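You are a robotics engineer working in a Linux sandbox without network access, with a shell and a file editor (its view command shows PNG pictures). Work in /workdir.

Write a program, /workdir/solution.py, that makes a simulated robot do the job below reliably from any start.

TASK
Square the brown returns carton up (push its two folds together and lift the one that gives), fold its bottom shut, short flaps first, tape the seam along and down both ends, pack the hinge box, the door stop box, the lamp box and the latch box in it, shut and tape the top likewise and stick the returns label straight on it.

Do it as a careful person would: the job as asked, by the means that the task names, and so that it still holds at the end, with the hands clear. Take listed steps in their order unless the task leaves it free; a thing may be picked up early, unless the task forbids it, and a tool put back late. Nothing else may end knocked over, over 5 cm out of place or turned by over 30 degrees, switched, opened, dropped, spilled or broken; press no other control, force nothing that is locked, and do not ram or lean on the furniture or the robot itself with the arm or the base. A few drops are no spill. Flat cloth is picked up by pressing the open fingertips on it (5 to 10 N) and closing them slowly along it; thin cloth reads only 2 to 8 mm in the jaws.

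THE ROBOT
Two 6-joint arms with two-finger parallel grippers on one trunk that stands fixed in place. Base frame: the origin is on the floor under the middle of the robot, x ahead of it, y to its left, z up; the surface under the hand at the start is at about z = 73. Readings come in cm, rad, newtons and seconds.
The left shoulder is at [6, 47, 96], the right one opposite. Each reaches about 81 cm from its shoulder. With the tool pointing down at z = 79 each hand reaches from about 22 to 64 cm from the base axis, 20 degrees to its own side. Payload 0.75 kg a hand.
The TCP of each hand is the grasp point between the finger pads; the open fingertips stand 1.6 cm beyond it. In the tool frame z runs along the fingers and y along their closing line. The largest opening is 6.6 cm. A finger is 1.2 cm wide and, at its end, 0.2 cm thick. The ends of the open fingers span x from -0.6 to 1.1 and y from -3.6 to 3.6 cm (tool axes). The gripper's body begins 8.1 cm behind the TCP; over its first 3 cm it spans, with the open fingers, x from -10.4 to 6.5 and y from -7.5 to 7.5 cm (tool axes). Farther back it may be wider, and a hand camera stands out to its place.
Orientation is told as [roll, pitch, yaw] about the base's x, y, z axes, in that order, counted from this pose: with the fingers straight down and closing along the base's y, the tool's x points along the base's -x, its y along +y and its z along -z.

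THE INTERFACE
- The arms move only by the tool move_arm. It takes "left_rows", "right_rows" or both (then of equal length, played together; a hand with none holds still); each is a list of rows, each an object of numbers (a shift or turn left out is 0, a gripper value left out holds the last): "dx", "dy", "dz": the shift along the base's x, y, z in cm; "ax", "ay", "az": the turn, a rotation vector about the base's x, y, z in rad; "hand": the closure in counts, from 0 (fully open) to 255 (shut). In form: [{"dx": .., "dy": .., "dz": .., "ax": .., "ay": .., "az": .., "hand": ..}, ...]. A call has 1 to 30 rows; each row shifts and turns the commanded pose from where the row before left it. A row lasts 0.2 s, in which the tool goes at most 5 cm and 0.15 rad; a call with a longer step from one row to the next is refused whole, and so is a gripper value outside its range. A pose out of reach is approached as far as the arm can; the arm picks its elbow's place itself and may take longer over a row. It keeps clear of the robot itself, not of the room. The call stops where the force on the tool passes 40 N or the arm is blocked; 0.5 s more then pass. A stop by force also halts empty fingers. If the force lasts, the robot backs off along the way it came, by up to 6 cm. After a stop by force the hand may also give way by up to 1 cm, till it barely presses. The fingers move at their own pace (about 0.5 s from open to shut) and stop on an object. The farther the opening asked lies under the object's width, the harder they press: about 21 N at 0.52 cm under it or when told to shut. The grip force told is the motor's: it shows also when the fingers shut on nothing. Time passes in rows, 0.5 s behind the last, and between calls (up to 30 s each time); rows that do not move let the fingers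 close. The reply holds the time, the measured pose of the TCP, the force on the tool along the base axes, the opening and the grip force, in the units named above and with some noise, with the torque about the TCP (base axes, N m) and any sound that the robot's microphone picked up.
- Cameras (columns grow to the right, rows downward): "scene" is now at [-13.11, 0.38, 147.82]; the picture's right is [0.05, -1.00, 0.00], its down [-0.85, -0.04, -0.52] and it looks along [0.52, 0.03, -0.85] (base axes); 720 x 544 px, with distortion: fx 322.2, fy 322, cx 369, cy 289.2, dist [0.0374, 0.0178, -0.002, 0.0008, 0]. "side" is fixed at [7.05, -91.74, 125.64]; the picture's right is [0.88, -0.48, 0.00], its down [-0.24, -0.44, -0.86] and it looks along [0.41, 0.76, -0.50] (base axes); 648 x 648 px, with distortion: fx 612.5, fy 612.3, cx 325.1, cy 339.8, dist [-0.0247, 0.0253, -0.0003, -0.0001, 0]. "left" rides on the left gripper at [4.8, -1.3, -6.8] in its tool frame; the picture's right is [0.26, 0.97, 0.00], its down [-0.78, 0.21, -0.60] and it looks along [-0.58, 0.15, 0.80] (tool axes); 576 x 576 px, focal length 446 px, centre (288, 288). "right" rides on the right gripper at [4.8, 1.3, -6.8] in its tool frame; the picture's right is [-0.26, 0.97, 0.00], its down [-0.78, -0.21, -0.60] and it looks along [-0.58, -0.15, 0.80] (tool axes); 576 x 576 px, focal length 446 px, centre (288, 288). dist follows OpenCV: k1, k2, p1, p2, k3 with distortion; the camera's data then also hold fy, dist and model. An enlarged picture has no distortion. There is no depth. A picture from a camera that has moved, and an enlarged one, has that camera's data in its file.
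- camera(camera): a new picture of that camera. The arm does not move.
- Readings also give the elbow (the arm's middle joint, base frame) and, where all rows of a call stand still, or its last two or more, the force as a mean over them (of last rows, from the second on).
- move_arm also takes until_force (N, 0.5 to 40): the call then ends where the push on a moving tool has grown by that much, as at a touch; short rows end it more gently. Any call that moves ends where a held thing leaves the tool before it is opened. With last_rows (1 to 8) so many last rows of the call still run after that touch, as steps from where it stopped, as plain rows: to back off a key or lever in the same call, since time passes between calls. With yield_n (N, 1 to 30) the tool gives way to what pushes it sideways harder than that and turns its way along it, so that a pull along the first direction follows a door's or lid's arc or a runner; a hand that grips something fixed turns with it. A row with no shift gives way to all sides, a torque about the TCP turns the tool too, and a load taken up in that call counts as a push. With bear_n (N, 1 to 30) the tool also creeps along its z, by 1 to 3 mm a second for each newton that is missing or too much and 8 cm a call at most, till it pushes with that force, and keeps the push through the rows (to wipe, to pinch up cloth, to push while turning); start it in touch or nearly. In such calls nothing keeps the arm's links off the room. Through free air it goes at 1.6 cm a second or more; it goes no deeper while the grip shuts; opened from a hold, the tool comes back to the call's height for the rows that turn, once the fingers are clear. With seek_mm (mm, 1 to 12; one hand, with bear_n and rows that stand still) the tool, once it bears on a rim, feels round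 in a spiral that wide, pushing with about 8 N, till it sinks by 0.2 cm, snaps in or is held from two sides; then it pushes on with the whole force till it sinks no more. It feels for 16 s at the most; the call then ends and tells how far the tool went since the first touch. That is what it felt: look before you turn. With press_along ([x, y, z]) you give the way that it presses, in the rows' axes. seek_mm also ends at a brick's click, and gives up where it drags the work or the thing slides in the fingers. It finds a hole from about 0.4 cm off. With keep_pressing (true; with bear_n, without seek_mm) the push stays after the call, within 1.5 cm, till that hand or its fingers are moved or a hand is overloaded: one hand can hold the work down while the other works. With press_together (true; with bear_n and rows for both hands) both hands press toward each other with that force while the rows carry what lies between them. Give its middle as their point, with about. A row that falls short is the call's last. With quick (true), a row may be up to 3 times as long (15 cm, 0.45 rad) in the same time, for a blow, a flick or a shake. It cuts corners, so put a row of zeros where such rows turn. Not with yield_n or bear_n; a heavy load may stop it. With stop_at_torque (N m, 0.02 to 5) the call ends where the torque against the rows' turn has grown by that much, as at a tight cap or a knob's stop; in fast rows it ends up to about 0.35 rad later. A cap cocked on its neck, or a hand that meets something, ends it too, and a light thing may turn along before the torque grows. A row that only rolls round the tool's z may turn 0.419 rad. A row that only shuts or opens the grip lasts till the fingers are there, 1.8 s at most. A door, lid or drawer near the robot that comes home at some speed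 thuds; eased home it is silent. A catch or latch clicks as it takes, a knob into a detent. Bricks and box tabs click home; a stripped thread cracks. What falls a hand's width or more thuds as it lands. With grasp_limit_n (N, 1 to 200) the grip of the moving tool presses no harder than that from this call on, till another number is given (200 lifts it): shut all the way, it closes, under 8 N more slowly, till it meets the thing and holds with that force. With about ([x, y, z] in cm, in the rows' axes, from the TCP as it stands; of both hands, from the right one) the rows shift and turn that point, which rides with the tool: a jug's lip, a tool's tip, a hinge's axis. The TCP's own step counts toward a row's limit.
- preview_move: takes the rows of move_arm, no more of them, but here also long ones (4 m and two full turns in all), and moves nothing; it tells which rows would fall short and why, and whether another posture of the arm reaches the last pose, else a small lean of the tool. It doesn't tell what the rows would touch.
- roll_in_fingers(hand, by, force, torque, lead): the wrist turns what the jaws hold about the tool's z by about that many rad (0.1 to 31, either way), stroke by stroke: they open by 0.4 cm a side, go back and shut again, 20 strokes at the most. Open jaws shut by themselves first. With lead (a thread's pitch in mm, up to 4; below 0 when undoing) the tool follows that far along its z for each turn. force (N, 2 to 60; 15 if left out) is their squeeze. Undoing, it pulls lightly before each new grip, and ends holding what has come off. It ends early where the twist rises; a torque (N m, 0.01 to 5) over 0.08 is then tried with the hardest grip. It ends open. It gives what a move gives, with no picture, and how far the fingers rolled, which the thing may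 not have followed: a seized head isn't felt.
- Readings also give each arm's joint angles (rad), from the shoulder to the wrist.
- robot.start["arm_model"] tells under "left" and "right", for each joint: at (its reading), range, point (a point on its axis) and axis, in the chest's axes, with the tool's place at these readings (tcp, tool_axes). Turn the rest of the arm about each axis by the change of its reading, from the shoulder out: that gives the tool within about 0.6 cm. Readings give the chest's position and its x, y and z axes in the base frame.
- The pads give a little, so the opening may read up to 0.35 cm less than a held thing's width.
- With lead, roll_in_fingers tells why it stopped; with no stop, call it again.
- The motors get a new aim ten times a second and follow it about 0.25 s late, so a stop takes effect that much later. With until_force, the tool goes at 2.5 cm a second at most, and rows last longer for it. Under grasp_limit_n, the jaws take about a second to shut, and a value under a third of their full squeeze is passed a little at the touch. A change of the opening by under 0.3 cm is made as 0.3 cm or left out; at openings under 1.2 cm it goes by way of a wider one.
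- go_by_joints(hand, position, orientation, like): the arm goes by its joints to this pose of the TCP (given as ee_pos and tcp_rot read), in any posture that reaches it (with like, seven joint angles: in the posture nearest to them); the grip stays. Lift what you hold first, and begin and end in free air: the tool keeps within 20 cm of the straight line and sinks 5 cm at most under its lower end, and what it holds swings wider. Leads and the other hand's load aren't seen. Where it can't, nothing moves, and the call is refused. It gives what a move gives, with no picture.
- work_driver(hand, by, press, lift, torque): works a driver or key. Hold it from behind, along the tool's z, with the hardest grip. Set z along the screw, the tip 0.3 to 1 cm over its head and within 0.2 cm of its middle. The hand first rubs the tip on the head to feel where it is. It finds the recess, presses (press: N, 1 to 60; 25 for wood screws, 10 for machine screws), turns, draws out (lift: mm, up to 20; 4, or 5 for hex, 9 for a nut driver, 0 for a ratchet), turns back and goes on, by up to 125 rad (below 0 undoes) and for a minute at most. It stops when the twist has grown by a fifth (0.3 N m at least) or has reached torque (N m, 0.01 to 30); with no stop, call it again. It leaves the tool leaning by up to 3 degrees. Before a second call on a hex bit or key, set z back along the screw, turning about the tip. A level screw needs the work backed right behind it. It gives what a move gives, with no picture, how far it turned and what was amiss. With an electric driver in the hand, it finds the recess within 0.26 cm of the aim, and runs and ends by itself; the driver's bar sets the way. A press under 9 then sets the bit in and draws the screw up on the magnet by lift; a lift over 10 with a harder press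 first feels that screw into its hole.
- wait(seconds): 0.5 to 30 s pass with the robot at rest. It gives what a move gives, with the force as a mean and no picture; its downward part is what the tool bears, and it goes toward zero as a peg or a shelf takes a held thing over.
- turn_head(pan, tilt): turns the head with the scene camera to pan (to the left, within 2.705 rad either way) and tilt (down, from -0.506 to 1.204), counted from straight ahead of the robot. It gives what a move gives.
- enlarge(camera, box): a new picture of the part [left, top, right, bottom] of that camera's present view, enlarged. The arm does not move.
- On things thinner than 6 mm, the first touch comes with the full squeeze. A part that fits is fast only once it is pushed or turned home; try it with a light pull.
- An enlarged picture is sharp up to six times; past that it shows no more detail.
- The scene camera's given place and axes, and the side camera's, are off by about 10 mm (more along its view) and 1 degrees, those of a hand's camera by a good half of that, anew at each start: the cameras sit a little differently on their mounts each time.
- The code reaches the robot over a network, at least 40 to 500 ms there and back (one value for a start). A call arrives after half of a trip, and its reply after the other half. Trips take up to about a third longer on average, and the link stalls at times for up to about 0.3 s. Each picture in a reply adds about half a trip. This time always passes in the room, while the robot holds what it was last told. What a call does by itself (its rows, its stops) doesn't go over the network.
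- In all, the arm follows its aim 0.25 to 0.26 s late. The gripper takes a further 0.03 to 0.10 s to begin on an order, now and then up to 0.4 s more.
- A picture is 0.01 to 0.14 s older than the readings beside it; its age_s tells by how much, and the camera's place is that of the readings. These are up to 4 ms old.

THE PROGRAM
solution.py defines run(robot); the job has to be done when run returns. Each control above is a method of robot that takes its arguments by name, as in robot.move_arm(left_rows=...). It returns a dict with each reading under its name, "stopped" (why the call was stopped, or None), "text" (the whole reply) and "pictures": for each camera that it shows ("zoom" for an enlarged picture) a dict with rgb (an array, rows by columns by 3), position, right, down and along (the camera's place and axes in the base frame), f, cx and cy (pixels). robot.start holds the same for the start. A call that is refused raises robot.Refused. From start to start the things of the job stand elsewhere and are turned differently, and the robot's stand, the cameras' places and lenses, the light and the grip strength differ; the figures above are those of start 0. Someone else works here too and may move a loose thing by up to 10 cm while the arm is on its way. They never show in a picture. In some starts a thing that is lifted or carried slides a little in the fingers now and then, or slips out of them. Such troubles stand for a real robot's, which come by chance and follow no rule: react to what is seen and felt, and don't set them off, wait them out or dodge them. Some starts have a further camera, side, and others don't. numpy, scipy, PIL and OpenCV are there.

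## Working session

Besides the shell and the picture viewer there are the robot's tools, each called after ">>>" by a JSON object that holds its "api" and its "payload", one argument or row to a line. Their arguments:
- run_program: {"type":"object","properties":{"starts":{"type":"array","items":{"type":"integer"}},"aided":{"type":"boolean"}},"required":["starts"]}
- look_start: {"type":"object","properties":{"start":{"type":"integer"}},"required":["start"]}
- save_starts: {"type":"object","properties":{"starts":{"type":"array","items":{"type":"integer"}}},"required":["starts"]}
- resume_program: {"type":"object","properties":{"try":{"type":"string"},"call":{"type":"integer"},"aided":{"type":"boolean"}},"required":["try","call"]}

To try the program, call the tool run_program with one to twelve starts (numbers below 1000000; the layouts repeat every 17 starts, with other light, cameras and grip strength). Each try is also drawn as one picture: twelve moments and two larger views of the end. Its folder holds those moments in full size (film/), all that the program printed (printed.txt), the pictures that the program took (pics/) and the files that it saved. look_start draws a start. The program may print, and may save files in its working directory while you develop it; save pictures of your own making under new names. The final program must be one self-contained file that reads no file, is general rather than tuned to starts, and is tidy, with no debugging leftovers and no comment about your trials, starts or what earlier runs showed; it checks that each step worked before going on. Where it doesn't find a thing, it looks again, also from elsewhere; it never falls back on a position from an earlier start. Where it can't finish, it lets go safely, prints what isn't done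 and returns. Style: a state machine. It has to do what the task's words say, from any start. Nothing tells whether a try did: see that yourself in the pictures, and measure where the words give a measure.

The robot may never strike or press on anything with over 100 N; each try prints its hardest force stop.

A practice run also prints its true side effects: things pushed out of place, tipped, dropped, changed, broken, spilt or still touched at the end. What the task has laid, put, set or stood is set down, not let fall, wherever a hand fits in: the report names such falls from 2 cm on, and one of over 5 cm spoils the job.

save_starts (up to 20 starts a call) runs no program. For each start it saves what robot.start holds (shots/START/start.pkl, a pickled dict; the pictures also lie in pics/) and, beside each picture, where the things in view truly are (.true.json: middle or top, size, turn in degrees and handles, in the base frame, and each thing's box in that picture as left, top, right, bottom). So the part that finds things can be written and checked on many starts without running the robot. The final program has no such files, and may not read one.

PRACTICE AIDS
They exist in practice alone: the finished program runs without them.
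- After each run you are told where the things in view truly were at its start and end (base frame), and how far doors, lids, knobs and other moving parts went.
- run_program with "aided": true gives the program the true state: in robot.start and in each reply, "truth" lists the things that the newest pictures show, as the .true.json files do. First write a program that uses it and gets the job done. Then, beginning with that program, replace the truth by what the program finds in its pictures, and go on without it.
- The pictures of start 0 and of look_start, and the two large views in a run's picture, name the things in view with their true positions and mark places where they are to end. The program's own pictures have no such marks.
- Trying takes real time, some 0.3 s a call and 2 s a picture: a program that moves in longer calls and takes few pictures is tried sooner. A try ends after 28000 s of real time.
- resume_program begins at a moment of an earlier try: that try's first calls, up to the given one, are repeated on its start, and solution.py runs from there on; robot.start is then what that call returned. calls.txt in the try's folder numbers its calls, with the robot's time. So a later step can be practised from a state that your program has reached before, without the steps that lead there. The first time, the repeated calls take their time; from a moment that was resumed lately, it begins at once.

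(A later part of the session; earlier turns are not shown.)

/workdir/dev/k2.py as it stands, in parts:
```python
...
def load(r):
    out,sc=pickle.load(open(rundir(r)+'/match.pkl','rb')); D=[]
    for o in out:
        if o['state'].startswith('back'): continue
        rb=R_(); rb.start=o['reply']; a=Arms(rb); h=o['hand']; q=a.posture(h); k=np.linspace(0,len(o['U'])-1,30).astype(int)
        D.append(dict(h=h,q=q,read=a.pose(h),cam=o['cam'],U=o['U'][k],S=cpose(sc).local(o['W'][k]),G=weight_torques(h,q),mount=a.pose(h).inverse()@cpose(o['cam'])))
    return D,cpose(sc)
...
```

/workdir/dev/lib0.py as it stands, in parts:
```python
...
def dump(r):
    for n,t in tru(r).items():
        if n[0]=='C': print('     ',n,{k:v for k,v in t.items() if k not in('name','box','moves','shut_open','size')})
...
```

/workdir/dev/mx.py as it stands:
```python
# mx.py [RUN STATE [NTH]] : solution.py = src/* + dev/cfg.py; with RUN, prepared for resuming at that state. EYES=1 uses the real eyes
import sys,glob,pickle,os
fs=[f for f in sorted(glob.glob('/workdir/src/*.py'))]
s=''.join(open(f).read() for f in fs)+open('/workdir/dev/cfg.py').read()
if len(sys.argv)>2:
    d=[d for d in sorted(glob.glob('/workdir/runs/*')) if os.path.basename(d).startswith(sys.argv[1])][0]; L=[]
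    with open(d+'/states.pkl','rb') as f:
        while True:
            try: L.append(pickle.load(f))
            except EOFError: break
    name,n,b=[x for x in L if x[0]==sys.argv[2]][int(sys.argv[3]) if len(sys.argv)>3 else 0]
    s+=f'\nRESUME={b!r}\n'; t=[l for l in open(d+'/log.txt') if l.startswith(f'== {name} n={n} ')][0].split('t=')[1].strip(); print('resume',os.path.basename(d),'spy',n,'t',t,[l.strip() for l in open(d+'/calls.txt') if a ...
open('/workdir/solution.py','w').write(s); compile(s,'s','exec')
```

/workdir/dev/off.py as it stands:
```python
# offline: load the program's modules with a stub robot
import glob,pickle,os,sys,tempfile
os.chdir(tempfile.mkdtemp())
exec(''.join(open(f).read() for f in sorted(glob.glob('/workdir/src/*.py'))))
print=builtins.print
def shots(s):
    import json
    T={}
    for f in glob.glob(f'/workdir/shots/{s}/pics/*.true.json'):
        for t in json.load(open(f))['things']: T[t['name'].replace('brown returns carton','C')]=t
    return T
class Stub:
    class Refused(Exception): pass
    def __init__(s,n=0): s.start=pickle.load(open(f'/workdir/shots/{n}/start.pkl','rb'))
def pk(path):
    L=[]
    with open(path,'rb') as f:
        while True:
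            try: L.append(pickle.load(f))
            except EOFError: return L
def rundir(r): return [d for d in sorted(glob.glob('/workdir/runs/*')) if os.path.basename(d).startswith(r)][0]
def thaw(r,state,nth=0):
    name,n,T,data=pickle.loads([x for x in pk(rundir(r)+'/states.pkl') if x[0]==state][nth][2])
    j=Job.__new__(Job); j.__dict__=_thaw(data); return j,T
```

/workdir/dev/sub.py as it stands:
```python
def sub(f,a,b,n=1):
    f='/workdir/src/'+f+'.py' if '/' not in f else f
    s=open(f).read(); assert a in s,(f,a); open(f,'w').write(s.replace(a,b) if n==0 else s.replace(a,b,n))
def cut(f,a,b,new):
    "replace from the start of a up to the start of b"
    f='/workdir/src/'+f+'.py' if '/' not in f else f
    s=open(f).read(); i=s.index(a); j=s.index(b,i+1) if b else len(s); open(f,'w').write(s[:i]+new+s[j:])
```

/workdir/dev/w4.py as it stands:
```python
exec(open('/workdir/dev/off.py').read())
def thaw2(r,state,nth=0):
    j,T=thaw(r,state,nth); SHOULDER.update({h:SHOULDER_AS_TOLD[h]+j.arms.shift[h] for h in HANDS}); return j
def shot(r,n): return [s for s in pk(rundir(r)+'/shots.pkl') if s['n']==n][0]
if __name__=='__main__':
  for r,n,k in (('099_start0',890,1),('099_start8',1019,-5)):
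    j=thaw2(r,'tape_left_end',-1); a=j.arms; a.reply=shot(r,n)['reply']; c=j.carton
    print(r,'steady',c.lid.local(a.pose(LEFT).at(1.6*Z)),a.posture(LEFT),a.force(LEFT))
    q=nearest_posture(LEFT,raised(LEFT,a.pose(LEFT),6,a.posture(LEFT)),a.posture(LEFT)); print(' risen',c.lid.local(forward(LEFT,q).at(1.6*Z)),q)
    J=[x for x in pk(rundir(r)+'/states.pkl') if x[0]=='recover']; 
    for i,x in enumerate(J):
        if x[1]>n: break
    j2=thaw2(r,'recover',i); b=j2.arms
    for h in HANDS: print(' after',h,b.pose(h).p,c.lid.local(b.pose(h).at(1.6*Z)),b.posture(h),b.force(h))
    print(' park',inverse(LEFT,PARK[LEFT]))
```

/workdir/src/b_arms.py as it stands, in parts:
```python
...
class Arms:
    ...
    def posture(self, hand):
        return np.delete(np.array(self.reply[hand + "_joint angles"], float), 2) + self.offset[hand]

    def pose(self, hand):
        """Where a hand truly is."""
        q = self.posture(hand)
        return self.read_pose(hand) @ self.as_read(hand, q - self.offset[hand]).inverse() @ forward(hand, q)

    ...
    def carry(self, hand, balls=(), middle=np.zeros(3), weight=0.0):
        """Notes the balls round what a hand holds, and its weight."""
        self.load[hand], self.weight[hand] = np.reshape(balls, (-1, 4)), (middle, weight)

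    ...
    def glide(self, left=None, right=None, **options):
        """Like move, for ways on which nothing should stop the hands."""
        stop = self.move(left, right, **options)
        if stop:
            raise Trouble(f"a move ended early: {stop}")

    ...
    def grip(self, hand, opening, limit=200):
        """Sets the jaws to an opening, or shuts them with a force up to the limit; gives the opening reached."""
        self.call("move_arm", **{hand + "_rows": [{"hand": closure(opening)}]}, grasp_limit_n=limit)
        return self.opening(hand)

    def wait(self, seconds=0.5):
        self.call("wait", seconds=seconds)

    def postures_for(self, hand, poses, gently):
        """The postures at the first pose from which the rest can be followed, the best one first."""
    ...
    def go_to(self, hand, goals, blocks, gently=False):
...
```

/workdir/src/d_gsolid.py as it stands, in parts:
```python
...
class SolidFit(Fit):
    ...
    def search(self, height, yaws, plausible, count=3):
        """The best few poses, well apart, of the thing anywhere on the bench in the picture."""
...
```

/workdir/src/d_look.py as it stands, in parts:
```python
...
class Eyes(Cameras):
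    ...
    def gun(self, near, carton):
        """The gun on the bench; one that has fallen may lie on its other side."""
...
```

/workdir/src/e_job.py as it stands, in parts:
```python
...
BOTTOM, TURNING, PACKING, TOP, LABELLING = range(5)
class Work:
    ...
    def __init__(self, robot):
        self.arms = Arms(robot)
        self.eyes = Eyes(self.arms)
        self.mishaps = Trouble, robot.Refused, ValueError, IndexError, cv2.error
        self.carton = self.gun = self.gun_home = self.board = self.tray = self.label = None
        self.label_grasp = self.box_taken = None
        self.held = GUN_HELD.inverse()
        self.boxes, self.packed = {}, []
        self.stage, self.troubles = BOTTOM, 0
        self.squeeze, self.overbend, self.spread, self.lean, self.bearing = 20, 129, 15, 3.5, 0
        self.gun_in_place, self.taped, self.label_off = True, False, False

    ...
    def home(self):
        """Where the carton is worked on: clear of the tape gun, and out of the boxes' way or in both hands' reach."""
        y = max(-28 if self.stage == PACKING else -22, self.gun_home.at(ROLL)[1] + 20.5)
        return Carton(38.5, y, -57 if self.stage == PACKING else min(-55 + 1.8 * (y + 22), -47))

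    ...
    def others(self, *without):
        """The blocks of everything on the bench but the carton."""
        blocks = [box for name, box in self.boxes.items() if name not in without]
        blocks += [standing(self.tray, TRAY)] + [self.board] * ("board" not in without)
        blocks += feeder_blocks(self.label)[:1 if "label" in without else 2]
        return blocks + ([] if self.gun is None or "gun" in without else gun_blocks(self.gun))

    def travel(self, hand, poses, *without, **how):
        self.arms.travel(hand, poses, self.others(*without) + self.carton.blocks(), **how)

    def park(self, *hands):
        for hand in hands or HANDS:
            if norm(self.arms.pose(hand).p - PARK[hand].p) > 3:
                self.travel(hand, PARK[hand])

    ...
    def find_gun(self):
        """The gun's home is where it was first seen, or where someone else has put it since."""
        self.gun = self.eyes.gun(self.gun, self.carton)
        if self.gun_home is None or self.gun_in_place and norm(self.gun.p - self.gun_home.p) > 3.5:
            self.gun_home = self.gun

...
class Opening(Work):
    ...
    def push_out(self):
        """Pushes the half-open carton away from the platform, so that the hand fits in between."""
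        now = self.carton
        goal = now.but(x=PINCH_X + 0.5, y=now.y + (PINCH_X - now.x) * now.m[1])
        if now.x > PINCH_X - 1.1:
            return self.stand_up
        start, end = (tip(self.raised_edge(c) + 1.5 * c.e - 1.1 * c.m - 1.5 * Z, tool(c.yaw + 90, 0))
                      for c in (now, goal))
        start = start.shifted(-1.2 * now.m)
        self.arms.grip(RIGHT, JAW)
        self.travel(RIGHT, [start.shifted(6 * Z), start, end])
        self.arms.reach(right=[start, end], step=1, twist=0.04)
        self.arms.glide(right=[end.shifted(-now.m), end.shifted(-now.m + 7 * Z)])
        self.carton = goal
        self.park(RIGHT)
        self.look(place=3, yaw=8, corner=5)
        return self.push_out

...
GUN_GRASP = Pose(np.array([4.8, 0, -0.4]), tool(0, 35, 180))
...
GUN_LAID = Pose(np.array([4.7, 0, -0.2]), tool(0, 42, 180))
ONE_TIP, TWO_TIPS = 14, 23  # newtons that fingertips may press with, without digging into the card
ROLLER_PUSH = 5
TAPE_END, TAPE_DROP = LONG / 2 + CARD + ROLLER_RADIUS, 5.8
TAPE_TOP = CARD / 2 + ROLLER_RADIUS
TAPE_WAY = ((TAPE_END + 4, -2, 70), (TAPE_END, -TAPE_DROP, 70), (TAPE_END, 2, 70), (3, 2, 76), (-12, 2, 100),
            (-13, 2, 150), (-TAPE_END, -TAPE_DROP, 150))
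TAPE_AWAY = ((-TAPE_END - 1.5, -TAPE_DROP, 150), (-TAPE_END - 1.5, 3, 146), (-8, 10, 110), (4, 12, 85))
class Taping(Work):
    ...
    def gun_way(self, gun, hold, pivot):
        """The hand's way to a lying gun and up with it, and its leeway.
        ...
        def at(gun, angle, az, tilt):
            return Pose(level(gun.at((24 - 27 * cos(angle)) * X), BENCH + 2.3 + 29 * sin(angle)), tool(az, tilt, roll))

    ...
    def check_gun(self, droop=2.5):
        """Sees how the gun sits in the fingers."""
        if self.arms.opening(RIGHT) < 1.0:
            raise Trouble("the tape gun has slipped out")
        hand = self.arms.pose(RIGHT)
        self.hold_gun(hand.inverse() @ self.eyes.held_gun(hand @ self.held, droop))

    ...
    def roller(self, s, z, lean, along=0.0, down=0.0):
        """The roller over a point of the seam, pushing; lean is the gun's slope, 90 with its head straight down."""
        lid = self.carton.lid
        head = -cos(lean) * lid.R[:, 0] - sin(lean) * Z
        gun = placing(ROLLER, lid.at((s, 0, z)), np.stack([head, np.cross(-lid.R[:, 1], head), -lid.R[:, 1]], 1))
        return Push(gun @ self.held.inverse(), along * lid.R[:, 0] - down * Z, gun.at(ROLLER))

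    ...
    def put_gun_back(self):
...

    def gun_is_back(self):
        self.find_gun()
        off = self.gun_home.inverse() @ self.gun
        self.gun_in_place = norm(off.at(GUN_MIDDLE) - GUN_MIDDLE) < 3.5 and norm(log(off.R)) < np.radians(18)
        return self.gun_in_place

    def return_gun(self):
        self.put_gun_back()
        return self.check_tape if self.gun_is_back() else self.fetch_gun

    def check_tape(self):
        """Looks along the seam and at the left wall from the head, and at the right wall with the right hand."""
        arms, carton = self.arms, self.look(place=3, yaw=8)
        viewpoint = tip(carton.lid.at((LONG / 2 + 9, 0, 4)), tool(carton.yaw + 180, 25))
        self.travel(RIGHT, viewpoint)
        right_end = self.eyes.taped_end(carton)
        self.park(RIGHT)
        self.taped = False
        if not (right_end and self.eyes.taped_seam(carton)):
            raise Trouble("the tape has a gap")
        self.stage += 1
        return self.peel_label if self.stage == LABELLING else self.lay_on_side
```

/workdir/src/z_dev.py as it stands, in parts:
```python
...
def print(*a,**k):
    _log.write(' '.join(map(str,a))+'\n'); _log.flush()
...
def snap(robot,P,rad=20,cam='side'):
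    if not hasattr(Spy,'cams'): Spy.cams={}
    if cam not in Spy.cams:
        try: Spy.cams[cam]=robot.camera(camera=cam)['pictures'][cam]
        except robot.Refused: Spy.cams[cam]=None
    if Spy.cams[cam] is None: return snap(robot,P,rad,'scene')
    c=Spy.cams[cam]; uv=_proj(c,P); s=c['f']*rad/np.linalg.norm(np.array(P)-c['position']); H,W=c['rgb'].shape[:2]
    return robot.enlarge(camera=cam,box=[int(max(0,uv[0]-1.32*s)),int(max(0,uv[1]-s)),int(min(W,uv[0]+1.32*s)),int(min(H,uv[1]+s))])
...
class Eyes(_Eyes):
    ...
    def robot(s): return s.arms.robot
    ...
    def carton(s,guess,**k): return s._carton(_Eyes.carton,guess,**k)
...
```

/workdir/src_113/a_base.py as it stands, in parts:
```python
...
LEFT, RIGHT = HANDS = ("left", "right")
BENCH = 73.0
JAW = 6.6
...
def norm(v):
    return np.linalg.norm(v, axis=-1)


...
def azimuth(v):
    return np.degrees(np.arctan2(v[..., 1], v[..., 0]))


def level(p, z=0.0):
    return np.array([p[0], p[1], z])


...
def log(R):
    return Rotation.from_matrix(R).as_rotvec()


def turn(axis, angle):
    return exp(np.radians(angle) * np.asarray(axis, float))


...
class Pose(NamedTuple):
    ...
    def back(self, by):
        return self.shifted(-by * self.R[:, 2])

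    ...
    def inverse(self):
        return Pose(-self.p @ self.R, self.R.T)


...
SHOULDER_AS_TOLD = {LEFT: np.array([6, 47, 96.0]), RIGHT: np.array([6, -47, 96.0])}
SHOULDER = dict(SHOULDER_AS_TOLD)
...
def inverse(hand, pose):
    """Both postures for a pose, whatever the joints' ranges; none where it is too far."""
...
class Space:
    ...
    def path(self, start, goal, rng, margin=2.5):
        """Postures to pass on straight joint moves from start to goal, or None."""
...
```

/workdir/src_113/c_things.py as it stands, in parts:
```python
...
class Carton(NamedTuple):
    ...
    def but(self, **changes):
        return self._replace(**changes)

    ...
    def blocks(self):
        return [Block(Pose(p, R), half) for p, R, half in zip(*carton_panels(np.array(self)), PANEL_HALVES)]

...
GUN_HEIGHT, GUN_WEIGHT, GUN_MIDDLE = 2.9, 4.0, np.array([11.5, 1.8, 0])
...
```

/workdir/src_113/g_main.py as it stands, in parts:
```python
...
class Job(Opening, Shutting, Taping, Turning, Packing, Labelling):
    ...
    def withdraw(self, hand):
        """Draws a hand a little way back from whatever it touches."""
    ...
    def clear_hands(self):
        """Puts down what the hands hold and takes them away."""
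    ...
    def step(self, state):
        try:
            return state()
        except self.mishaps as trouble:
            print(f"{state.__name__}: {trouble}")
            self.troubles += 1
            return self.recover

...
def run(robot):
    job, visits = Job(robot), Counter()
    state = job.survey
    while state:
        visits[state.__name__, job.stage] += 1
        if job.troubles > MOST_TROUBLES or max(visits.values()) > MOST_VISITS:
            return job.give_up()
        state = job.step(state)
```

```bash
cd /workdir && ls shots; cat > dev/h1.py <<'E'
__name__='x'; exec(open('/workdir/dev/w4.py').read())
np.set_printoptions(precision=2,suppress=True,linewidth=200)
import time
j=thaw2('104_start17','return_gun',0); a=j.arms
for h in HANDS: SHOULDER[h]=SHOULDER_AS_TOLD[h]
for s in range(17):
    T=shots(s); t=T.get('blue tape gun')
    if not t: print(s,'none'); continue
    c,h=np.array(t['centre']),np.array(t['handles'][0])
    yaw=azimuth(c-h)-azimuth(np.array([9.35,1.8,0]))
    G=Pose(level(h,BENCH+GUN_HEIGHT),turn(Z,yaw))
    t0=time.process_time()
    out=[]
    for hold,piv in((GUN_GRASP,GUN_GRASP.p),(GUN_LAID,GUN_MIDDLE)):
        w,l=j.gun_way(G,hold,piv); g=w[1]@hold.inverse(); top=w[-1]@hold.inverse()
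        out.append(f'lee {l:.2f} skew {azimuth(g.R[:,0])-yaw:.0f} pitch {np.degrees(np.arcsin(top.R[2,0])):.0f} h {w[-1].p[2]-w[1].p[2]:.0f}')
    print(s,G.p[:2],round(yaw),out,f'{time.process_time()-t0:.1f}s')
E
python3 dev/h1.py
```

```text
0
1
10
11
12
13
14
15
16
2
3
4
5
6
7
8
9
0 none
1 none
2 none
3 none
4 none
5 none
6 none
7 none
8 none
9 none
10 none
11 none
12 none
13 none
14 none
15 none
16 none
```

```bash
cd /workdir && ls shots/0 shots/0/pics; python3 -c "
import json,glob
for f in glob.glob('shots/0/pics/*.true.json')[:1]:
    for t in json.load(open(f))['things']: print(t)
" | cut -c1-260 | head -30
```

```text
shots/0:
pics
start.pkl

shots/0/pics:
000_left.json
000_left.png
000_left.true.json
000_right.json
000_right.png
000_right.true.json
000_scene.json
000_scene.png
000_scene.true.json
000_side.json
000_side.png
000_side.true.json
{'name': 'brown returns carton', 'centre': [37.9, -21.5, 73.2], 'size': [24.0, 10.1, 0.4], 'yaw': -76.0, 'tilt': 0, 'foot_top_z': [73.0, 73.3]}
{'name': 'hinge box', 'centre': [30.6, 16.3, 74.9], 'size': [6.4, 4.0, 3.0], 'yaw': -87.0, 'tilt': 0, 'foot_top_z': [73.4, 76.4], 'box': [147, 273, 179, 303]}
{'name': 'brown returns carton inside', 'top': [33.5, -22.6, 81.8], 'size': [22.8, 15.8], 'yaw': -76.0}
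{'name': 'door stop box', 'centre': [31.1, 6.1, 75.4], 'size': [6.0, 4.0, 4.0], 'yaw': -87.0, 'tilt': 0, 'foot_top_z': [73.4, 77.4], 'box': [165, 287, 200, 324]}
{'name': 'lamp box', 'centre': [38.4, 16.7, 76.3], 'size': [5.0, 4.4, 5.8], 'yaw': -87.0, 'tilt': 0, 'foot_top_z': [73.4, 79.2], 'box': [185, 252, 217, 292]}
{'name': 'latch box', 'centre': [39.1, 6.6, 75.1], 'size': [6.6, 3.6, 3.4], 'yaw': -87.0, 'tilt': 0, 'foot_top_z': [73.4, 76.8], 'box': [207, 280, 240, 314]}
{'name': 'returns label', 'centre': [50.4, 1.5, 80.5], 'size': [7.6, 11.4, 0.0], 'yaw': -61.0, 'tilt': 0, 'foot_top_z': [80.4, 80.6], 'box': [254, 254, 323, 284]}
{'name': 'brown returns carton left wall', 'centre': [37.0, -18.1, 73.9], 'moves': 'turns', 'axis': [-0.97, -0.23, 0.0], 'pivot': [39.0, -26.4, 74.0], 'now': 2.0, 'shut_open': [90.0, 0.0], 'box': [211, 339, 325, 404]}
{'name': 'brown returns carton left bottom flap', 'centre': [28.3, -20.2, 73.9], 'handles': [[25.6, -23.7, 74.0]], 'moves': 'turns', 'axis': [0.23, -0.97, 0.03], 'pivot': [32.5, -19.2, 73.9], 'now': 0.0, 'shut_open': [90.0, 0.0], 'box': [164, 359, 275, 429]}
{'name': 'brown returns carton front bottom flap', 'centre': [28.8, -23.7, 73.2], 'handles': [[24.5, -20.8, 73.2]], 'moves': 'turns', 'axis': [-0.23, 0.97, 0.0], 'pivot': [33.0, -22.7, 73.2], 'now': 0.0, 'shut_open': [90.0, 0.0], 'box': [163, 381, 271, 462]}
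{'name': 'brown returns carton left top flap', 'centre': [45.8, -16.0, 73.9], 'handles': [[49.2, -15.2, 73.9]], 'moves': 'turns', 'axis': [-0.23, 0.97, -0.03], 'pivot': [41.6, -17.0, 73.9], 'now': 0.0, 'shut_open': [90.0, 0.0], 'box': [260, 324, 364, 378]}
{'name': 'brown returns carton front top flap', 'centre': [47.0, -19.3, 73.2], 'handles': [[50.4, -18.5, 73.2]], 'moves': 'turns', 'axis': [0.23, -0.97, 0.0], 'pivot': [42.8, -20.4, 73.2], 'now': 0.0, 'shut_open': [90.0, 0.0], 'box': [329, 360, 363, 378]}
{'name': 'spares tray', 'centre': [34.9, 11.3, 73.6], 'size': [20.0, 15.0, 1.2], 'yaw': -87.0, 'tilt': 0, 'foot_top_z': [73.0, 74.2], 'box': [140, 275, 251, 332]}
{'name': 'label feeder', 'centre': [52.7, 2.8, 76.7], 'size': [12.0, 11.8, 7.5], 'yaw': -61.0, 'tilt': 0, 'foot_top_z': [73.0, 80.5], 'box': [256, 249, 340, 317]}
{'name': 'brown returns carton back wall', 'centre': [41.9, -38.1, 74.2], 'moves': 'turns', 'axis': [-0.97, -0.23, 0.0], 'pivot': [44.7, -49.7, 74.0], 'now': 178.0, 'shut_open': [90.0, 0.0], 'box': [274, 377, 457, 497]}
{'name': 'brown returns carton back bottom flap', 'centre': [32.7, -40.3, 74.2], 'handles': [[30.3, -44.9, 74.2]], 'moves': 'turns', 'axis': [0.23, -0.97, 0.0], 'pivot': [36.9, -39.2, 74.2], 'now': 0.0, 'shut_open': [90.0, 0.0], 'box': [225, 405, 400, 534]}
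```

```bash
cd /workdir && grep -h -o '"name": "[^"]*gun[^"]*"' shots/*/pics/*.true.json | sort | uniq -c; python3 -c "
import json,glob
for f in glob.glob('shots/0/pics/*.true.json')[:4]:
    for t in json.load(open(f))['things']:
        if 'gun' in t['name']: print(t)
" | cut -c1-360 | head -30; grep -n "tape gun" src/z_dev.py | cut -c1-200
```

```text
103:        name={'orange':'blue tape gun','white':'returns label','grey':'spares tray',**{v:k for k,v in BOX_COLOURS.items()}}.get(c); t=s.robot.last.get(name)
```

```bash
cd /workdir && python3 -c "
import json,glob
S=set()
for f in glob.glob('shots/*/pics/*.true.json'):
    for t in json.load(open(f))['things']:
        S.add(t['name'])
print(sorted(S))
"; ls runs | tail -40 | tr '\n' ' '; cat runs/113_start42/printed.txt | head; ls runs/113_start42
```

```text
['brown returns carton', 'brown returns carton back bottom flap', 'brown returns carton back top flap', 'brown returns carton back wall', 'brown returns carton front bottom flap', 'brown returns carton front top flap', 'brown returns carton inside', 'brown returns carton left bottom flap', 'brown returns carton left top flap', 'brown returns carton left wall', 'brown returns carton right bottom flap', 'brown returns carton right top flap', 'brown returns carton right wall', 'door stop box', 'hinge box', 'label feeder', 'lamp box', 'latch box', 'returns label', 'spares tray']
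099_start2 099_start3 099_start6 099_start8 100_start8 101_start8 102_start8 103_start8 104_start12 104_start17 104_start19 104_start20 104_start21 104_start22 104_start24 104_start26 104_start27 104_start28 104_start30 104_start33 105_start22 106_start22 107_start22 108_start22 109_start22 110_start22 111_start22 112_start22 113_start35 113_start38 113_start39 113_start40 113_start41 113_start42 113_start43 113_start45 113_start46 113_start48 113_start49 113_start50 return_gun: the tape gun does not sit in the fingers as it should
recover: a move ended early: out of reach
tape_left_end: the tape has not caught on the wall
return_gun: a move ended early: out of reach
check_tape: the tape has a gap
tape_left_end: the tape has not caught on the wall
tape_right_end: the right arm has no free way to [ 57. -38.  98.]
recover: the right arm has no free way to [ 39. -45.  90.]
recover: the right arm has no free way to [ 39. -45.  90.]
recover: the right arm has no free way to [ 39. -45.  90.]
calls.txt
film
film.png
pics
printed.txt
solution.py
```

```bash
cd /workdir && cat > dev/h1.py <<'E'
__name__='x'; exec(open('/workdir/dev/w4.py').read())
np.set_printoptions(precision=2,suppress=True,linewidth=200)
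import time,re
homes={}
for d in sorted(glob.glob('/workdir/runs/*'))[::-1]:
    s=int(d.split('start')[1])%17
    if s in homes or not os.path.exists(d+'/log.txt'): continue
    for l in open(d+'/log.txt'):
        m=re.search(r'see n=\d+ \w* ?blue tape gun \(([-\d. ]+)\) ([-\d]+) .* q(0\.[4-9])',l)
        if m: homes[s]=Pose(np.array(m[1].split(),float),turn(Z,float(m[2]))); break
pickle.dump({k:(v.p,v.R) for k,v in homes.items()},open('/workdir/dev/homes.pkl','wb'))
j=thaw2('104_start17','return_gun',0); a=j.arms
for h in HANDS: SHOULDER[h]=SHOULDER_AS_TOLD[h]
for s,G in sorted(homes.items()):
    yaw=azimuth(G.R[:,0])
    t0=time.process_time()
    out=[]
    for hold,piv in((GUN_GRASP,GUN_GRASP.p),(GUN_LAID,GUN_MIDDLE)):
        w,l=j.gun_way(G,hold,piv); g=w[1]@hold.inverse(); top=w[-1]@hold.inverse()
        out.append(f'lee {l:.2f} skew {azimuth(g.R[:,0])-yaw:.0f} pitch {np.degrees(np.arcsin(top.R[2,0])):.0f} h {w[-1].p[2]-w[1].p[2]:.0f}')
    print(s,G.p[:2],round(yaw),out,f'{time.process_time()-t0:.1f}s')
E
python3 dev/h1.py
```

```text
0 [ 35.  -69.3] 17 ['lee 0.56 skew 0 pitch 0 h 20', 'lee 0.64 skew 0 pitch 0 h 20'] 0.1s
1 [ 35.1 -60.3] 3 ['lee 0.33 skew 0 pitch -0 h 20', 'lee 0.41 skew 0 pitch -0 h 20'] 0.1s
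2 [ 34.8 -55.7] 7 ['lee 0.29 skew 0 pitch -0 h 20', 'lee 0.36 skew 0 pitch -0 h 20'] 0.1s
3 [ 39.5 -69.1] 10 ['lee 0.47 skew 0 pitch 0 h 20', 'lee 0.57 skew 0 pitch 0 h 20'] 0.1s
4 [ 35.3 -62.1] 0 ['lee 0.33 skew -0 pitch 0 h 20', 'lee 0.41 skew 0 pitch 0 h 20'] 0.1s
5 [ 49.8 -48. ] 109 ['lee 0.02 skew -10 pitch 24 h 11', 'lee 0.03 skew -10 pitch 24 h 11'] 0.1s
6 [ 40.6 -51.4] 3 ['lee 0.30 skew 10 pitch 12 h 20', 'lee 0.34 skew 5 pitch 12 h 20'] 0.1s
7 [ 38.  -60.8] -3 ['lee 0.29 skew 0 pitch 12 h 20', 'lee 0.31 skew 0 pitch -0 h 20'] 0.1s
8 [ 45.2 -29.6] 125 ['lee 0.25 skew -10 pitch 24 h 11', 'lee 0.23 skew -10 pitch 12 h 11'] 0.1s
9 [ 33.4 -54.7] 13 ['lee 0.35 skew 0 pitch 0 h 20', 'lee 0.33 skew 0 pitch 0 h 20'] 0.1s
10 [ 37.2 -58.5] 26 ['lee 0.49 skew 0 pitch 0 h 20', 'lee 0.60 skew 0 pitch 0 h 20'] 0.1s
11 [ 32.5 -68.6] 11 ['lee 0.52 skew 0 pitch -0 h 20', 'lee 0.64 skew 0 pitch -0 h 20'] 0.1s
12 [ 33.9 -67.3] 4 ['lee 0.44 skew 0 pitch 0 h 20', 'lee 0.55 skew 0 pitch 0 h 20'] 0.1s
13 [ 36.2 -57.1] 9 ['lee 0.33 skew 0 pitch 0 h 20', 'lee 0.41 skew -0 pitch 0 h 20'] 0.1s
14 [ 34.6 -59.2] 10 ['lee 0.39 skew 0 pitch 0 h 20', 'lee 0.44 skew 0 pitch 0 h 20'] 0.1s
15 [ 38.9 -63.9] 3 ['lee 0.35 skew 0 pitch -0 h 20', 'lee 0.43 skew 0 pitch -0 h 20'] 0.2s
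16 [ 39.9 -49.2] 7 ['lee 0.27 skew 5 pitch 12 h 20', 'lee 0.36 skew 5 pitch 12 h 20'] 0.1s
```

```bash
cd /workdir && python3 - <<'E'
exec(open('dev/sub.py').read())
sub('e_job',"""        self.park(RIGHT)
        return self.check_tape if self.taped and self.gun_is_back() else self.fetch_gun
""","""        self.park(RIGHT)
        return self.see_gun_back if self.taped else self.fetch_gun
""")
cut('e_job',"    def gun_is_back(self):","    def check_tape(self):",'''    def return_gun(self):
        self.put_gun_back()
        return self.see_gun_back

    def see_gun_back(self):
        """Sees to it that the gun lies at its home, but does not let that hold up the job for long."""
        self.find_gun()
        off = self.gun_home.inverse() @ self.gun
        self.gun_in_place = norm(off.at(GUN_MIDDLE) - GUN_MIDDLE) < 3.5 and norm(log(off.R)) < np.radians(18)
        self.errands += 1
        return self.check_tape if self.gun_in_place or self.errands > MOST_ERRANDS else self.fetch_gun

''')
sub('e_job',"""        self.taped = False
        if not (right_end""","""        self.taped, self.errands = False, 0
        if not (right_end""")
sub('e_job',"self.stage, self.troubles = BOTTOM, 0","self.stage, self.troubles, self.errands = BOTTOM, 0, 0")
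sub('e_job',"ROLLER_PUSH = 5\n","ROLLER_PUSH, MOST_ERRANDS = 5, 6\n")
sub('g_main',"return self.check_tape if self.gun_is_back() else self.fetch_gun","return self.see_gun_back")
sub('g_main',"""        state = job.step(state)
""","""        state = job.step(state)
    if not job.gun_in_place:
        print("Not done: putting the tape gun back.")
""")
E
cat dev/sub.py; python3 dev/names.py; grep -n "def return_gun" -A16 src/e_job.py
cat > dev/cfg.py <<'E'
STOP=None; LOOPS=14; RECOVER=True; TROUBLES=10
def _chain(job,state,until,most=14):
    for _ in range(most):
        if state.__name__ in until: return True
        print(f'== {state.__name__} n={job.arms.robot.n} t={job.arms.robot.t}')
        try: state=state()
        except Trouble as t:
            print('TROUBLE',t); snap(job.arms.robot,(40,-50,80),30)
            job.withdraw(RIGHT)
            try: job.clear_hands()
            except Trouble as t: print('TROUBLE2',t)
            state=job.see_gun_back if job.taped else job.fetch_gun
def _probe(job):
    a=job.arms; job.carton=job.home.but(near=89,far=89,left=89,right=89)
    rng=np.random.default_rng(int(abs(job.gun.p[1])*1000))
    for k in range(4):
        job.taped=False; job.errands=0
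        if not _chain(job,job.fetch_gun,('tape_right_end',)): raise Exception('no fetch')
        job.travel(RIGHT,[job.roller(*s).pose for s in TAPE_WAY],gently=True)
        job.check_gun(8)
        a.glide(right=[job.roller(*s).pose for s in TAPE_WAY[1:]+TAPE_AWAY],step=3)
        job.taped=True
        if k==0: _chain(job,job.return_gun,('check_tape',)); continue
        way=job.gun_way(job.gun_home,GUN_LAID,GUN_MIDDLE)[0]
        share=rng.uniform(0.65,1.0); q0=a.posture(RIGHT); q1=sorted(a.postures_for(RIGHT,way[::-1],True),key=lambda q:q[4]<0)[0]
        a.go_to(RIGHT,[q0+share*(q1-q0)],job.others()+job.carton.blocks(),True)
        g=a.pose(RIGHT)@job.held; print('DROP',round(share,2),g.at(GUN_MIDDLE),g.R[:,0],g.R[:,2])
        a.grip(RIGHT,JAW); a.carry(RIGHT); a.wait(1); job.park(RIGHT); snap(a.robot,(40,-55,76),28)
        if not _chain(job,job.see_gun_back,('check_tape',)): raise Exception('no rescue')
        print('BACK',job.gun_in_place)
    raise Exception('end')
HOOK={'drag_flat':_probe}
E
python3 dev/mx.py
```

```text
def sub(f,a,b,n=1):
    f='/workdir/src/'+f+'.py' if '/' not in f else f
    s=open(f).read(); assert a in s,(f,a); open(f,'w').write(s.replace(a,b) if n==0 else s.replace(a,b,n))
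def cut(f,a,b,new):
    "replace from the start of a up to the start of b"
    f='/workdir/src/'+f+'.py' if '/' not in f else f
    s=open(f).read(); i=s.index(a); j=s.index(b,i+1) if b else len(s); open(f,'w').write(s[:i]+new+s[j:])
undefined set() {'_replace'}
unused ['run']
long [] 2825
790:    def return_gun(self):
791-        self.put_gun_back()
792-        return self.see_gun_back
793-
794-    def see_gun_back(self):
795-        """Sees to it that the gun lies at its home, but does not let that hold up the job for long."""
796-        self.find_gun()
797-        off = self.gun_home.inverse() @ self.gun
798-        self.gun_in_place = norm(off.at(GUN_MIDDLE) - GUN_MIDDLE) < 3.5 and norm(log(off.R)) < np.radians(18)
799-        self.errands += 1
800-        return self.check_tape if self.gun_in_place or self.errands > MOST_ERRANDS else self.fetch_gun
801-
802-    def check_tape(self):
803-        """Looks along the seam and at the left wall from the head, and at the right wall with the right hand."""
804-        arms, carton = self.arms, self.look(place=3, yaw=8)
805-        viewpoint = tip(carton.lid.at((LONG / 2 + 9, 0, 4)), tool(carton.yaw + 180, 25))
806-        self.travel(RIGHT, viewpoint)
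```

>>> {"api": "run_program", "payload": {
  "starts": [8,9,16,6,2,4,11,5,0,13,7,15],
  "aided": true
}}

```text
start 8: the program crashed; ended at 771 s after 901 calls; force stops 0; side effects: none; picture: runs/114_start8/film.png
truly, at the start (base frame, cm): brown returns carton middle [37.8, -5.2, 73.2], turned -84.0 degrees; hinge box middle [37.2, 20.4, 74.9], turned 79.0 degrees; brown returns carton inside top [33.4, -5.7, 81.8], turned -84.0 degrees; door stop box middle [39.1, 30.5, 75.4], turned 79.0 degrees; lamp box middle [29.5, 21.9, 76.3], turned 79.0 degrees; latch box middle [31.3, 32.0, 75.1], turned 79.0 degrees; returns label middle [55.6, 23.1, 80.5], turned -115.0 degrees; brown returns carton left wall middle [37.4, -1.7, 73.9], turned to 2.0 degrees (shut 90.0, open 0.0); brown returns carton left bottom flap middle [28.5, -2.7, 73.9], turned to 0.0 degrees (shut 90.0, open 0.0); brown returns carton front bottom flap middle [28.5, -6.2, 73.2], turned to 0.0 degrees (shut 90.0, open 0.0); brown returns carton left top flap middle [46.4, -0.7, 73.9], turned to 0.0 degrees (shut 90.0, open 0.0); spares tray middle [34.3, 26.3, 73.6], turned 79.0 degrees; brown returns carton front top flap middle [47.1, -4.2, 73.2], turned to 0.0 degrees (shut 90.0, open 0.0); brown returns carton back wall middle [39.6, -22.1, 74.2], turned to 178.0 degrees (shut 90.0, open 0.0); brown returns carton back bottom flap middle [30.3, -23.1, 74.2], turned to 0.0 degrees (shut 90.0, open 0.0); brown returns carton back top flap middle [49.0, -21.1, 74.2], turned to 0.0 degrees (shut 90.0, open 0.0)
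truly, at the end (base frame, cm): brown returns carton middle [36.5, -4.0, 73.2], turned -80.0 degrees; hinge box middle [37.2, 20.4, 74.9], turned 79.0 degrees; brown returns carton inside top [32.1, -4.7, 81.8], turned -80.0 degrees; door stop box middle [39.1, 30.5, 75.4], turned 79.0 degrees; lamp box middle [29.5, 21.9, 76.3], turned 79.0 degrees; latch box middle [31.3, 32.0, 75.1], turned 79.0 degrees; returns label middle [55.6, 23.1, 80.5], turned -115.0 degrees; blue tape gun middle [47.0, -43.0, 77.9], turned 74.0 degrees; spares tray middle [34.3, 26.3, 73.6], turned 79.0 degrees; brown returns carton back bottom flap middle [30.2, -22.3, 74.1], turned to 0.3 degrees (shut 90.0, open 0.0); brown returns carton back wall middle [39.4, -20.7, 74.2], turned to 178.0 degrees (shut 90.0, open 0.0)
truly, parts that move: brown returns carton left wall turns from 90 (shut) to 0 (open) degrees: 2 at the start, 2 to 2 on the way, 2 at the end; brown returns carton left bottom flap turns from 90 (shut) to 0 (open) degrees: 0 at the start, -0.2 to 0.2 on the way, 0.2 at the end; brown returns carton front bottom flap turns from 90 (shut) to 0 (open) degrees: 0 at the start, 0 to 0.4 on the way, 0.1 at the end; brown returns carton left top flap turns from 90 (shut) to 0 (open) degrees: 0 at the start, -0.9 to 0 on the way, -0.9 at the end; brown returns carton front top flap turns from 90 (shut) to 0 (open) degrees: 0 at the start, 0 to 0.8 on the way, 0.8 at the end; brown returns carton back wall turns from 90 (shut) to 0 (open) degrees: 178 at the start, 178 to 178 on the way, 178 at the end; brown returns carton back bottom flap turns from 90 (shut) to 0 (open) degrees: 0 at the start, 0 to 0.3 on the way, 0.3 at the end; brown returns carton back top flap turns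 from 90 (shut) to 0 (open) degrees: 0 at the start, -0.3 to 0.2 on the way, -0.3 at the end
Traceback (most recent call last):
  File "solution.py", line 2964, in run
    raise RuntimeError('development build')
RuntimeError: development build

start 9: the program crashed; ended at 583 s after 465 calls; force stops 0; side effects: returns gun on the floor; picture: runs/114_start9/film.png
truly, at the start (base frame, cm): hinge box middle [29.1, 18.1, 74.9], turned -69.0 degrees; brown returns carton inside top [38.6, -12.7, 81.8], turned -91.0 degrees; door stop box middle [32.9, 8.6, 75.4], turned -69.0 degrees; lamp box middle [36.4, 20.9, 76.3], turned -69.0 degrees; latch box middle [40.3, 11.5, 75.1], turned -69.0 degrees; returns label middle [52.4, 22.3, 80.5], turned -114.0 degrees; spares tray middle [34.7, 14.7, 73.6], turned -69.0 degrees; label feeder middle [54.7, 21.2, 76.7], turned -114.0 degrees; brown returns carton left bottom flap middle [34.2, -9.1, 73.9], turned to 0.0 degrees (shut 90.0, open 0.0); brown returns carton front bottom flap middle [33.7, -12.6, 73.2], turned to 0.0 degrees (shut 90.0, open 0.0); brown returns carton left wall middle [43.2, -9.3, 73.9], turned to 2.0 degrees (shut 90.0, open 0.0); brown returns carton back bottom flap middle [33.3, -29.6, 74.2], turned to 0.0 degrees (shut 90.0, open 0.0); brown returns carton right bottom flap middle [33.6, -33.1, 73.5], turned to -0.0 degrees (shut 90.0, open 0.0); brown returns carton back wall middle [42.7, -29.8, 74.2], turned to 178.0 degrees (shut 90.0, open 0.0); brown returns carton left top flap middle [52.2, -9.5, 73.9], turned to 0.0 degrees (shut 90.0, open 0.0); brown returns carton front top flap middle [52.5, -13.0, 73.2], turned to 0.0 degrees (shut 90.0, open 0.0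)
truly, at the end (base frame, cm): hinge box middle [29.1, 18.1, 74.9], turned -69.0 degrees; brown returns carton inside top [38.6, -12.6, 81.8], turned -90.0 degrees; door stop box middle [32.9, 8.6, 75.4], turned -69.0 degrees; lamp box middle [36.4, 20.9, 76.3], turned -69.0 degrees; latch box middle [40.3, 11.5, 75.1], turned -69.0 degrees; returns label middle [52.4, 22.3, 80.5], turned -114.0 degrees; brown returns carton right bottom flap middle [34.1, -33.1, 73.5], turned to 0.4 degrees (shut 90.0, open 0.0); brown returns carton back bottom flap middle [33.7, -29.5, 74.2], turned to -0.1 degrees (shut 90.0, open 0.0); brown returns carton right wall middle [43.1, -33.1, 73.5], turned to 2.0 degrees (shut 90.0, open 0.0); brown returns carton back wall middle [43.1, -29.6, 74.2], turned to 178.0 degrees (shut 90.0, open 0.0); brown returns carton right top flap middle [52.1, -33.1, 73.5], turned to -0.0 degrees (shut 90.0, open 0.0); brown returns carton back top flap middle [52.4, -29.6, 74.1], turned to 0.4 degrees (shut 90.0, open 0.0)
truly, parts that move: brown returns carton left bottom flap turns from 90 (shut) to 0 (open) degrees: 0 at the start, 0 to 0.2 on the way, 0.2 at the end; brown returns carton front bottom flap turns from 90 (shut) to 0 (open) degrees: 0 at the start, 0 to 0.1 on the way, 0.1 at the end; brown returns carton left wall turns from 90 (shut) to 0 (open) degrees: 2 at the start, 2 to 2 on the way, 2 at the end; brown returns carton back bottom flap turns from 90 (shut) to 0 (open) degrees: 0 at the start, -0.1 to 0 on the way, -0.1 at the end; brown returns carton right bottom flap turns from 90 (shut) to 0 (open) degrees: -0 at the start, -0 to 0.4 on the way, 0.4 at the end; brown returns carton back wall turns from 90 (shut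) to 0 (open) degrees: 178 at the start, 178 to 178 on the way, 178 at the end; brown returns carton left top flap turns from 90 (shut) to 0 (open) degrees: 0 at the start, 0 to 0 on the way, 0 at the end; brown returns carton front top flap turns from 90 (shut) to 0 (open) degrees: 0 at the start, 0 to 1.1 on the way, 1 at the end
Traceback (most recent call last):
  File "solution.py", line 2964, in run
    raise RuntimeError('development build')
RuntimeError: development build

start 16: the program crashed; ended at 258 s after 184 calls; force stops 0; side effects: none; picture: runs/114_start16/film.png
truly, at the start (base frame, cm): brown returns carton middle [44.1, -11.3, 73.2], turned -76.0 degrees; hinge box middle [45.2, 33.6, 74.9], turned -175.0 degrees; brown returns carton inside top [39.7, -12.4, 81.8], turned -76.0 degrees; door stop box middle [35.0, 32.8, 75.4], turned -175.0 degrees; lamp box middle [45.8, 25.8, 76.3], turned -175.0 degrees; latch box middle [35.7, 24.8, 75.1], turned -175.0 degrees; returns label middle [58.5, 22.5, 80.5], turned -106.0 degrees; brown returns carton left bottom flap middle [34.5, -10.0, 73.9], turned to 0.0 degrees (shut 90.0, open 0.0); brown returns carton front bottom flap middle [34.9, -13.5, 73.2], turned to 0.0 degrees (shut 90.0, open 0.0); spares tray middle [40.3, 29.2, 73.6], turned -175.0 degrees; brown returns carton left wall middle [43.2, -7.9, 73.9], turned to 2.0 degrees (shut 90.0, open 0.0); label feeder middle [61.0, 21.8, 76.7], turned -106.0 degrees; brown returns carton left top flap middle [52.0, -5.8, 73.9], turned to 0.0 degrees (shut 90.0, open 0.0); brown returns carton front top flap middle [53.2, -9.1, 73.2], turned to 0.0 degrees (shut 90.0, open 0.0); brown returns carton back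 bottom flap middle [38.9, -30.0, 74.2], turned to 0.0 degrees (shut 90.0, open 0.0); brown returns carton back wall middle [48.0, -27.8, 74.2], turned to 178.0 degrees (shut 90.0, open 0.0)
truly, at the end (base frame, cm): hinge box middle [45.2, 33.6, 74.9], turned -175.0 degrees; brown returns carton inside top [39.6, -10.1, 81.8], turned -77.0 degrees; door stop box middle [35.0, 32.8, 75.4], turned -175.0 degrees; lamp box middle [45.8, 25.8, 76.3], turned -175.0 degrees; latch box middle [35.7, 24.8, 75.1], turned -175.0 degrees; returns label middle [58.5, 22.5, 80.5], turned -106.0 degrees; spares tray middle [40.3, 29.2, 73.6], turned -175.0 degrees; brown returns carton right bottom flap middle [39.6, -31.1, 73.5], turned to -0.0 degrees (shut 90.0, open 0.0); brown returns carton back bottom flap middle [38.5, -27.7, 74.1], turned to 0.4 degrees (shut 90.0, open 0.0); brown returns carton right wall middle [48.4, -29.1, 73.5], turned to 2.0 degrees (shut 90.0, open 0.0); brown returns carton back wall middle [47.6, -25.7, 74.2], turned to 178.0 degrees (shut 90.0, open 0.0)
truly, parts that move: brown returns carton left bottom flap turns from 90 (shut) to 0 (open) degrees: 0 at the start, 0 to 0.1 on the way, 0.1 at the end; brown returns carton front bottom flap turns from 90 (shut) to 0 (open) degrees: 0 at the start, 0 to 0.3 on the way, 0.3 at the end; brown returns carton left wall turns from 90 (shut) to 0 (open) degrees: 2 at the start, 2 to 2 on the way, 2 at the end; brown returns carton left top flap turns from 90 (shut) to 0 (open) degrees: 0 at the start, -0.2 to 0 on the way, -0.2 at the end; brown returns carton front top flap turns from 90 (shut) to 0 (open) degrees: 0 at the start, 0 to 0.3 on the way, 0.3 at the end; brown returns carton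 back bottom flap turns from 90 (shut) to 0 (open) degrees: 0 at the start, -0.2 to 0.4 on the way, 0.4 at the end; brown returns carton back wall turns from 90 (shut) to 0 (open) degrees: 178 at the start, 178 to 178 on the way, 178 at the end; brown returns carton right bottom flap turns from 90 (shut) to 0 (open) degrees: -0 at the start, -0 to 0.4 on the way, -0 at the end
Traceback (most recent call last):
  File "solution.py", line 2964, in run
    raise RuntimeError('development build')
RuntimeError: development build

start 6: the program crashed; ended at 469 s after 250 calls; force stops 0; side effects: none; picture: runs/114_start6/film.png
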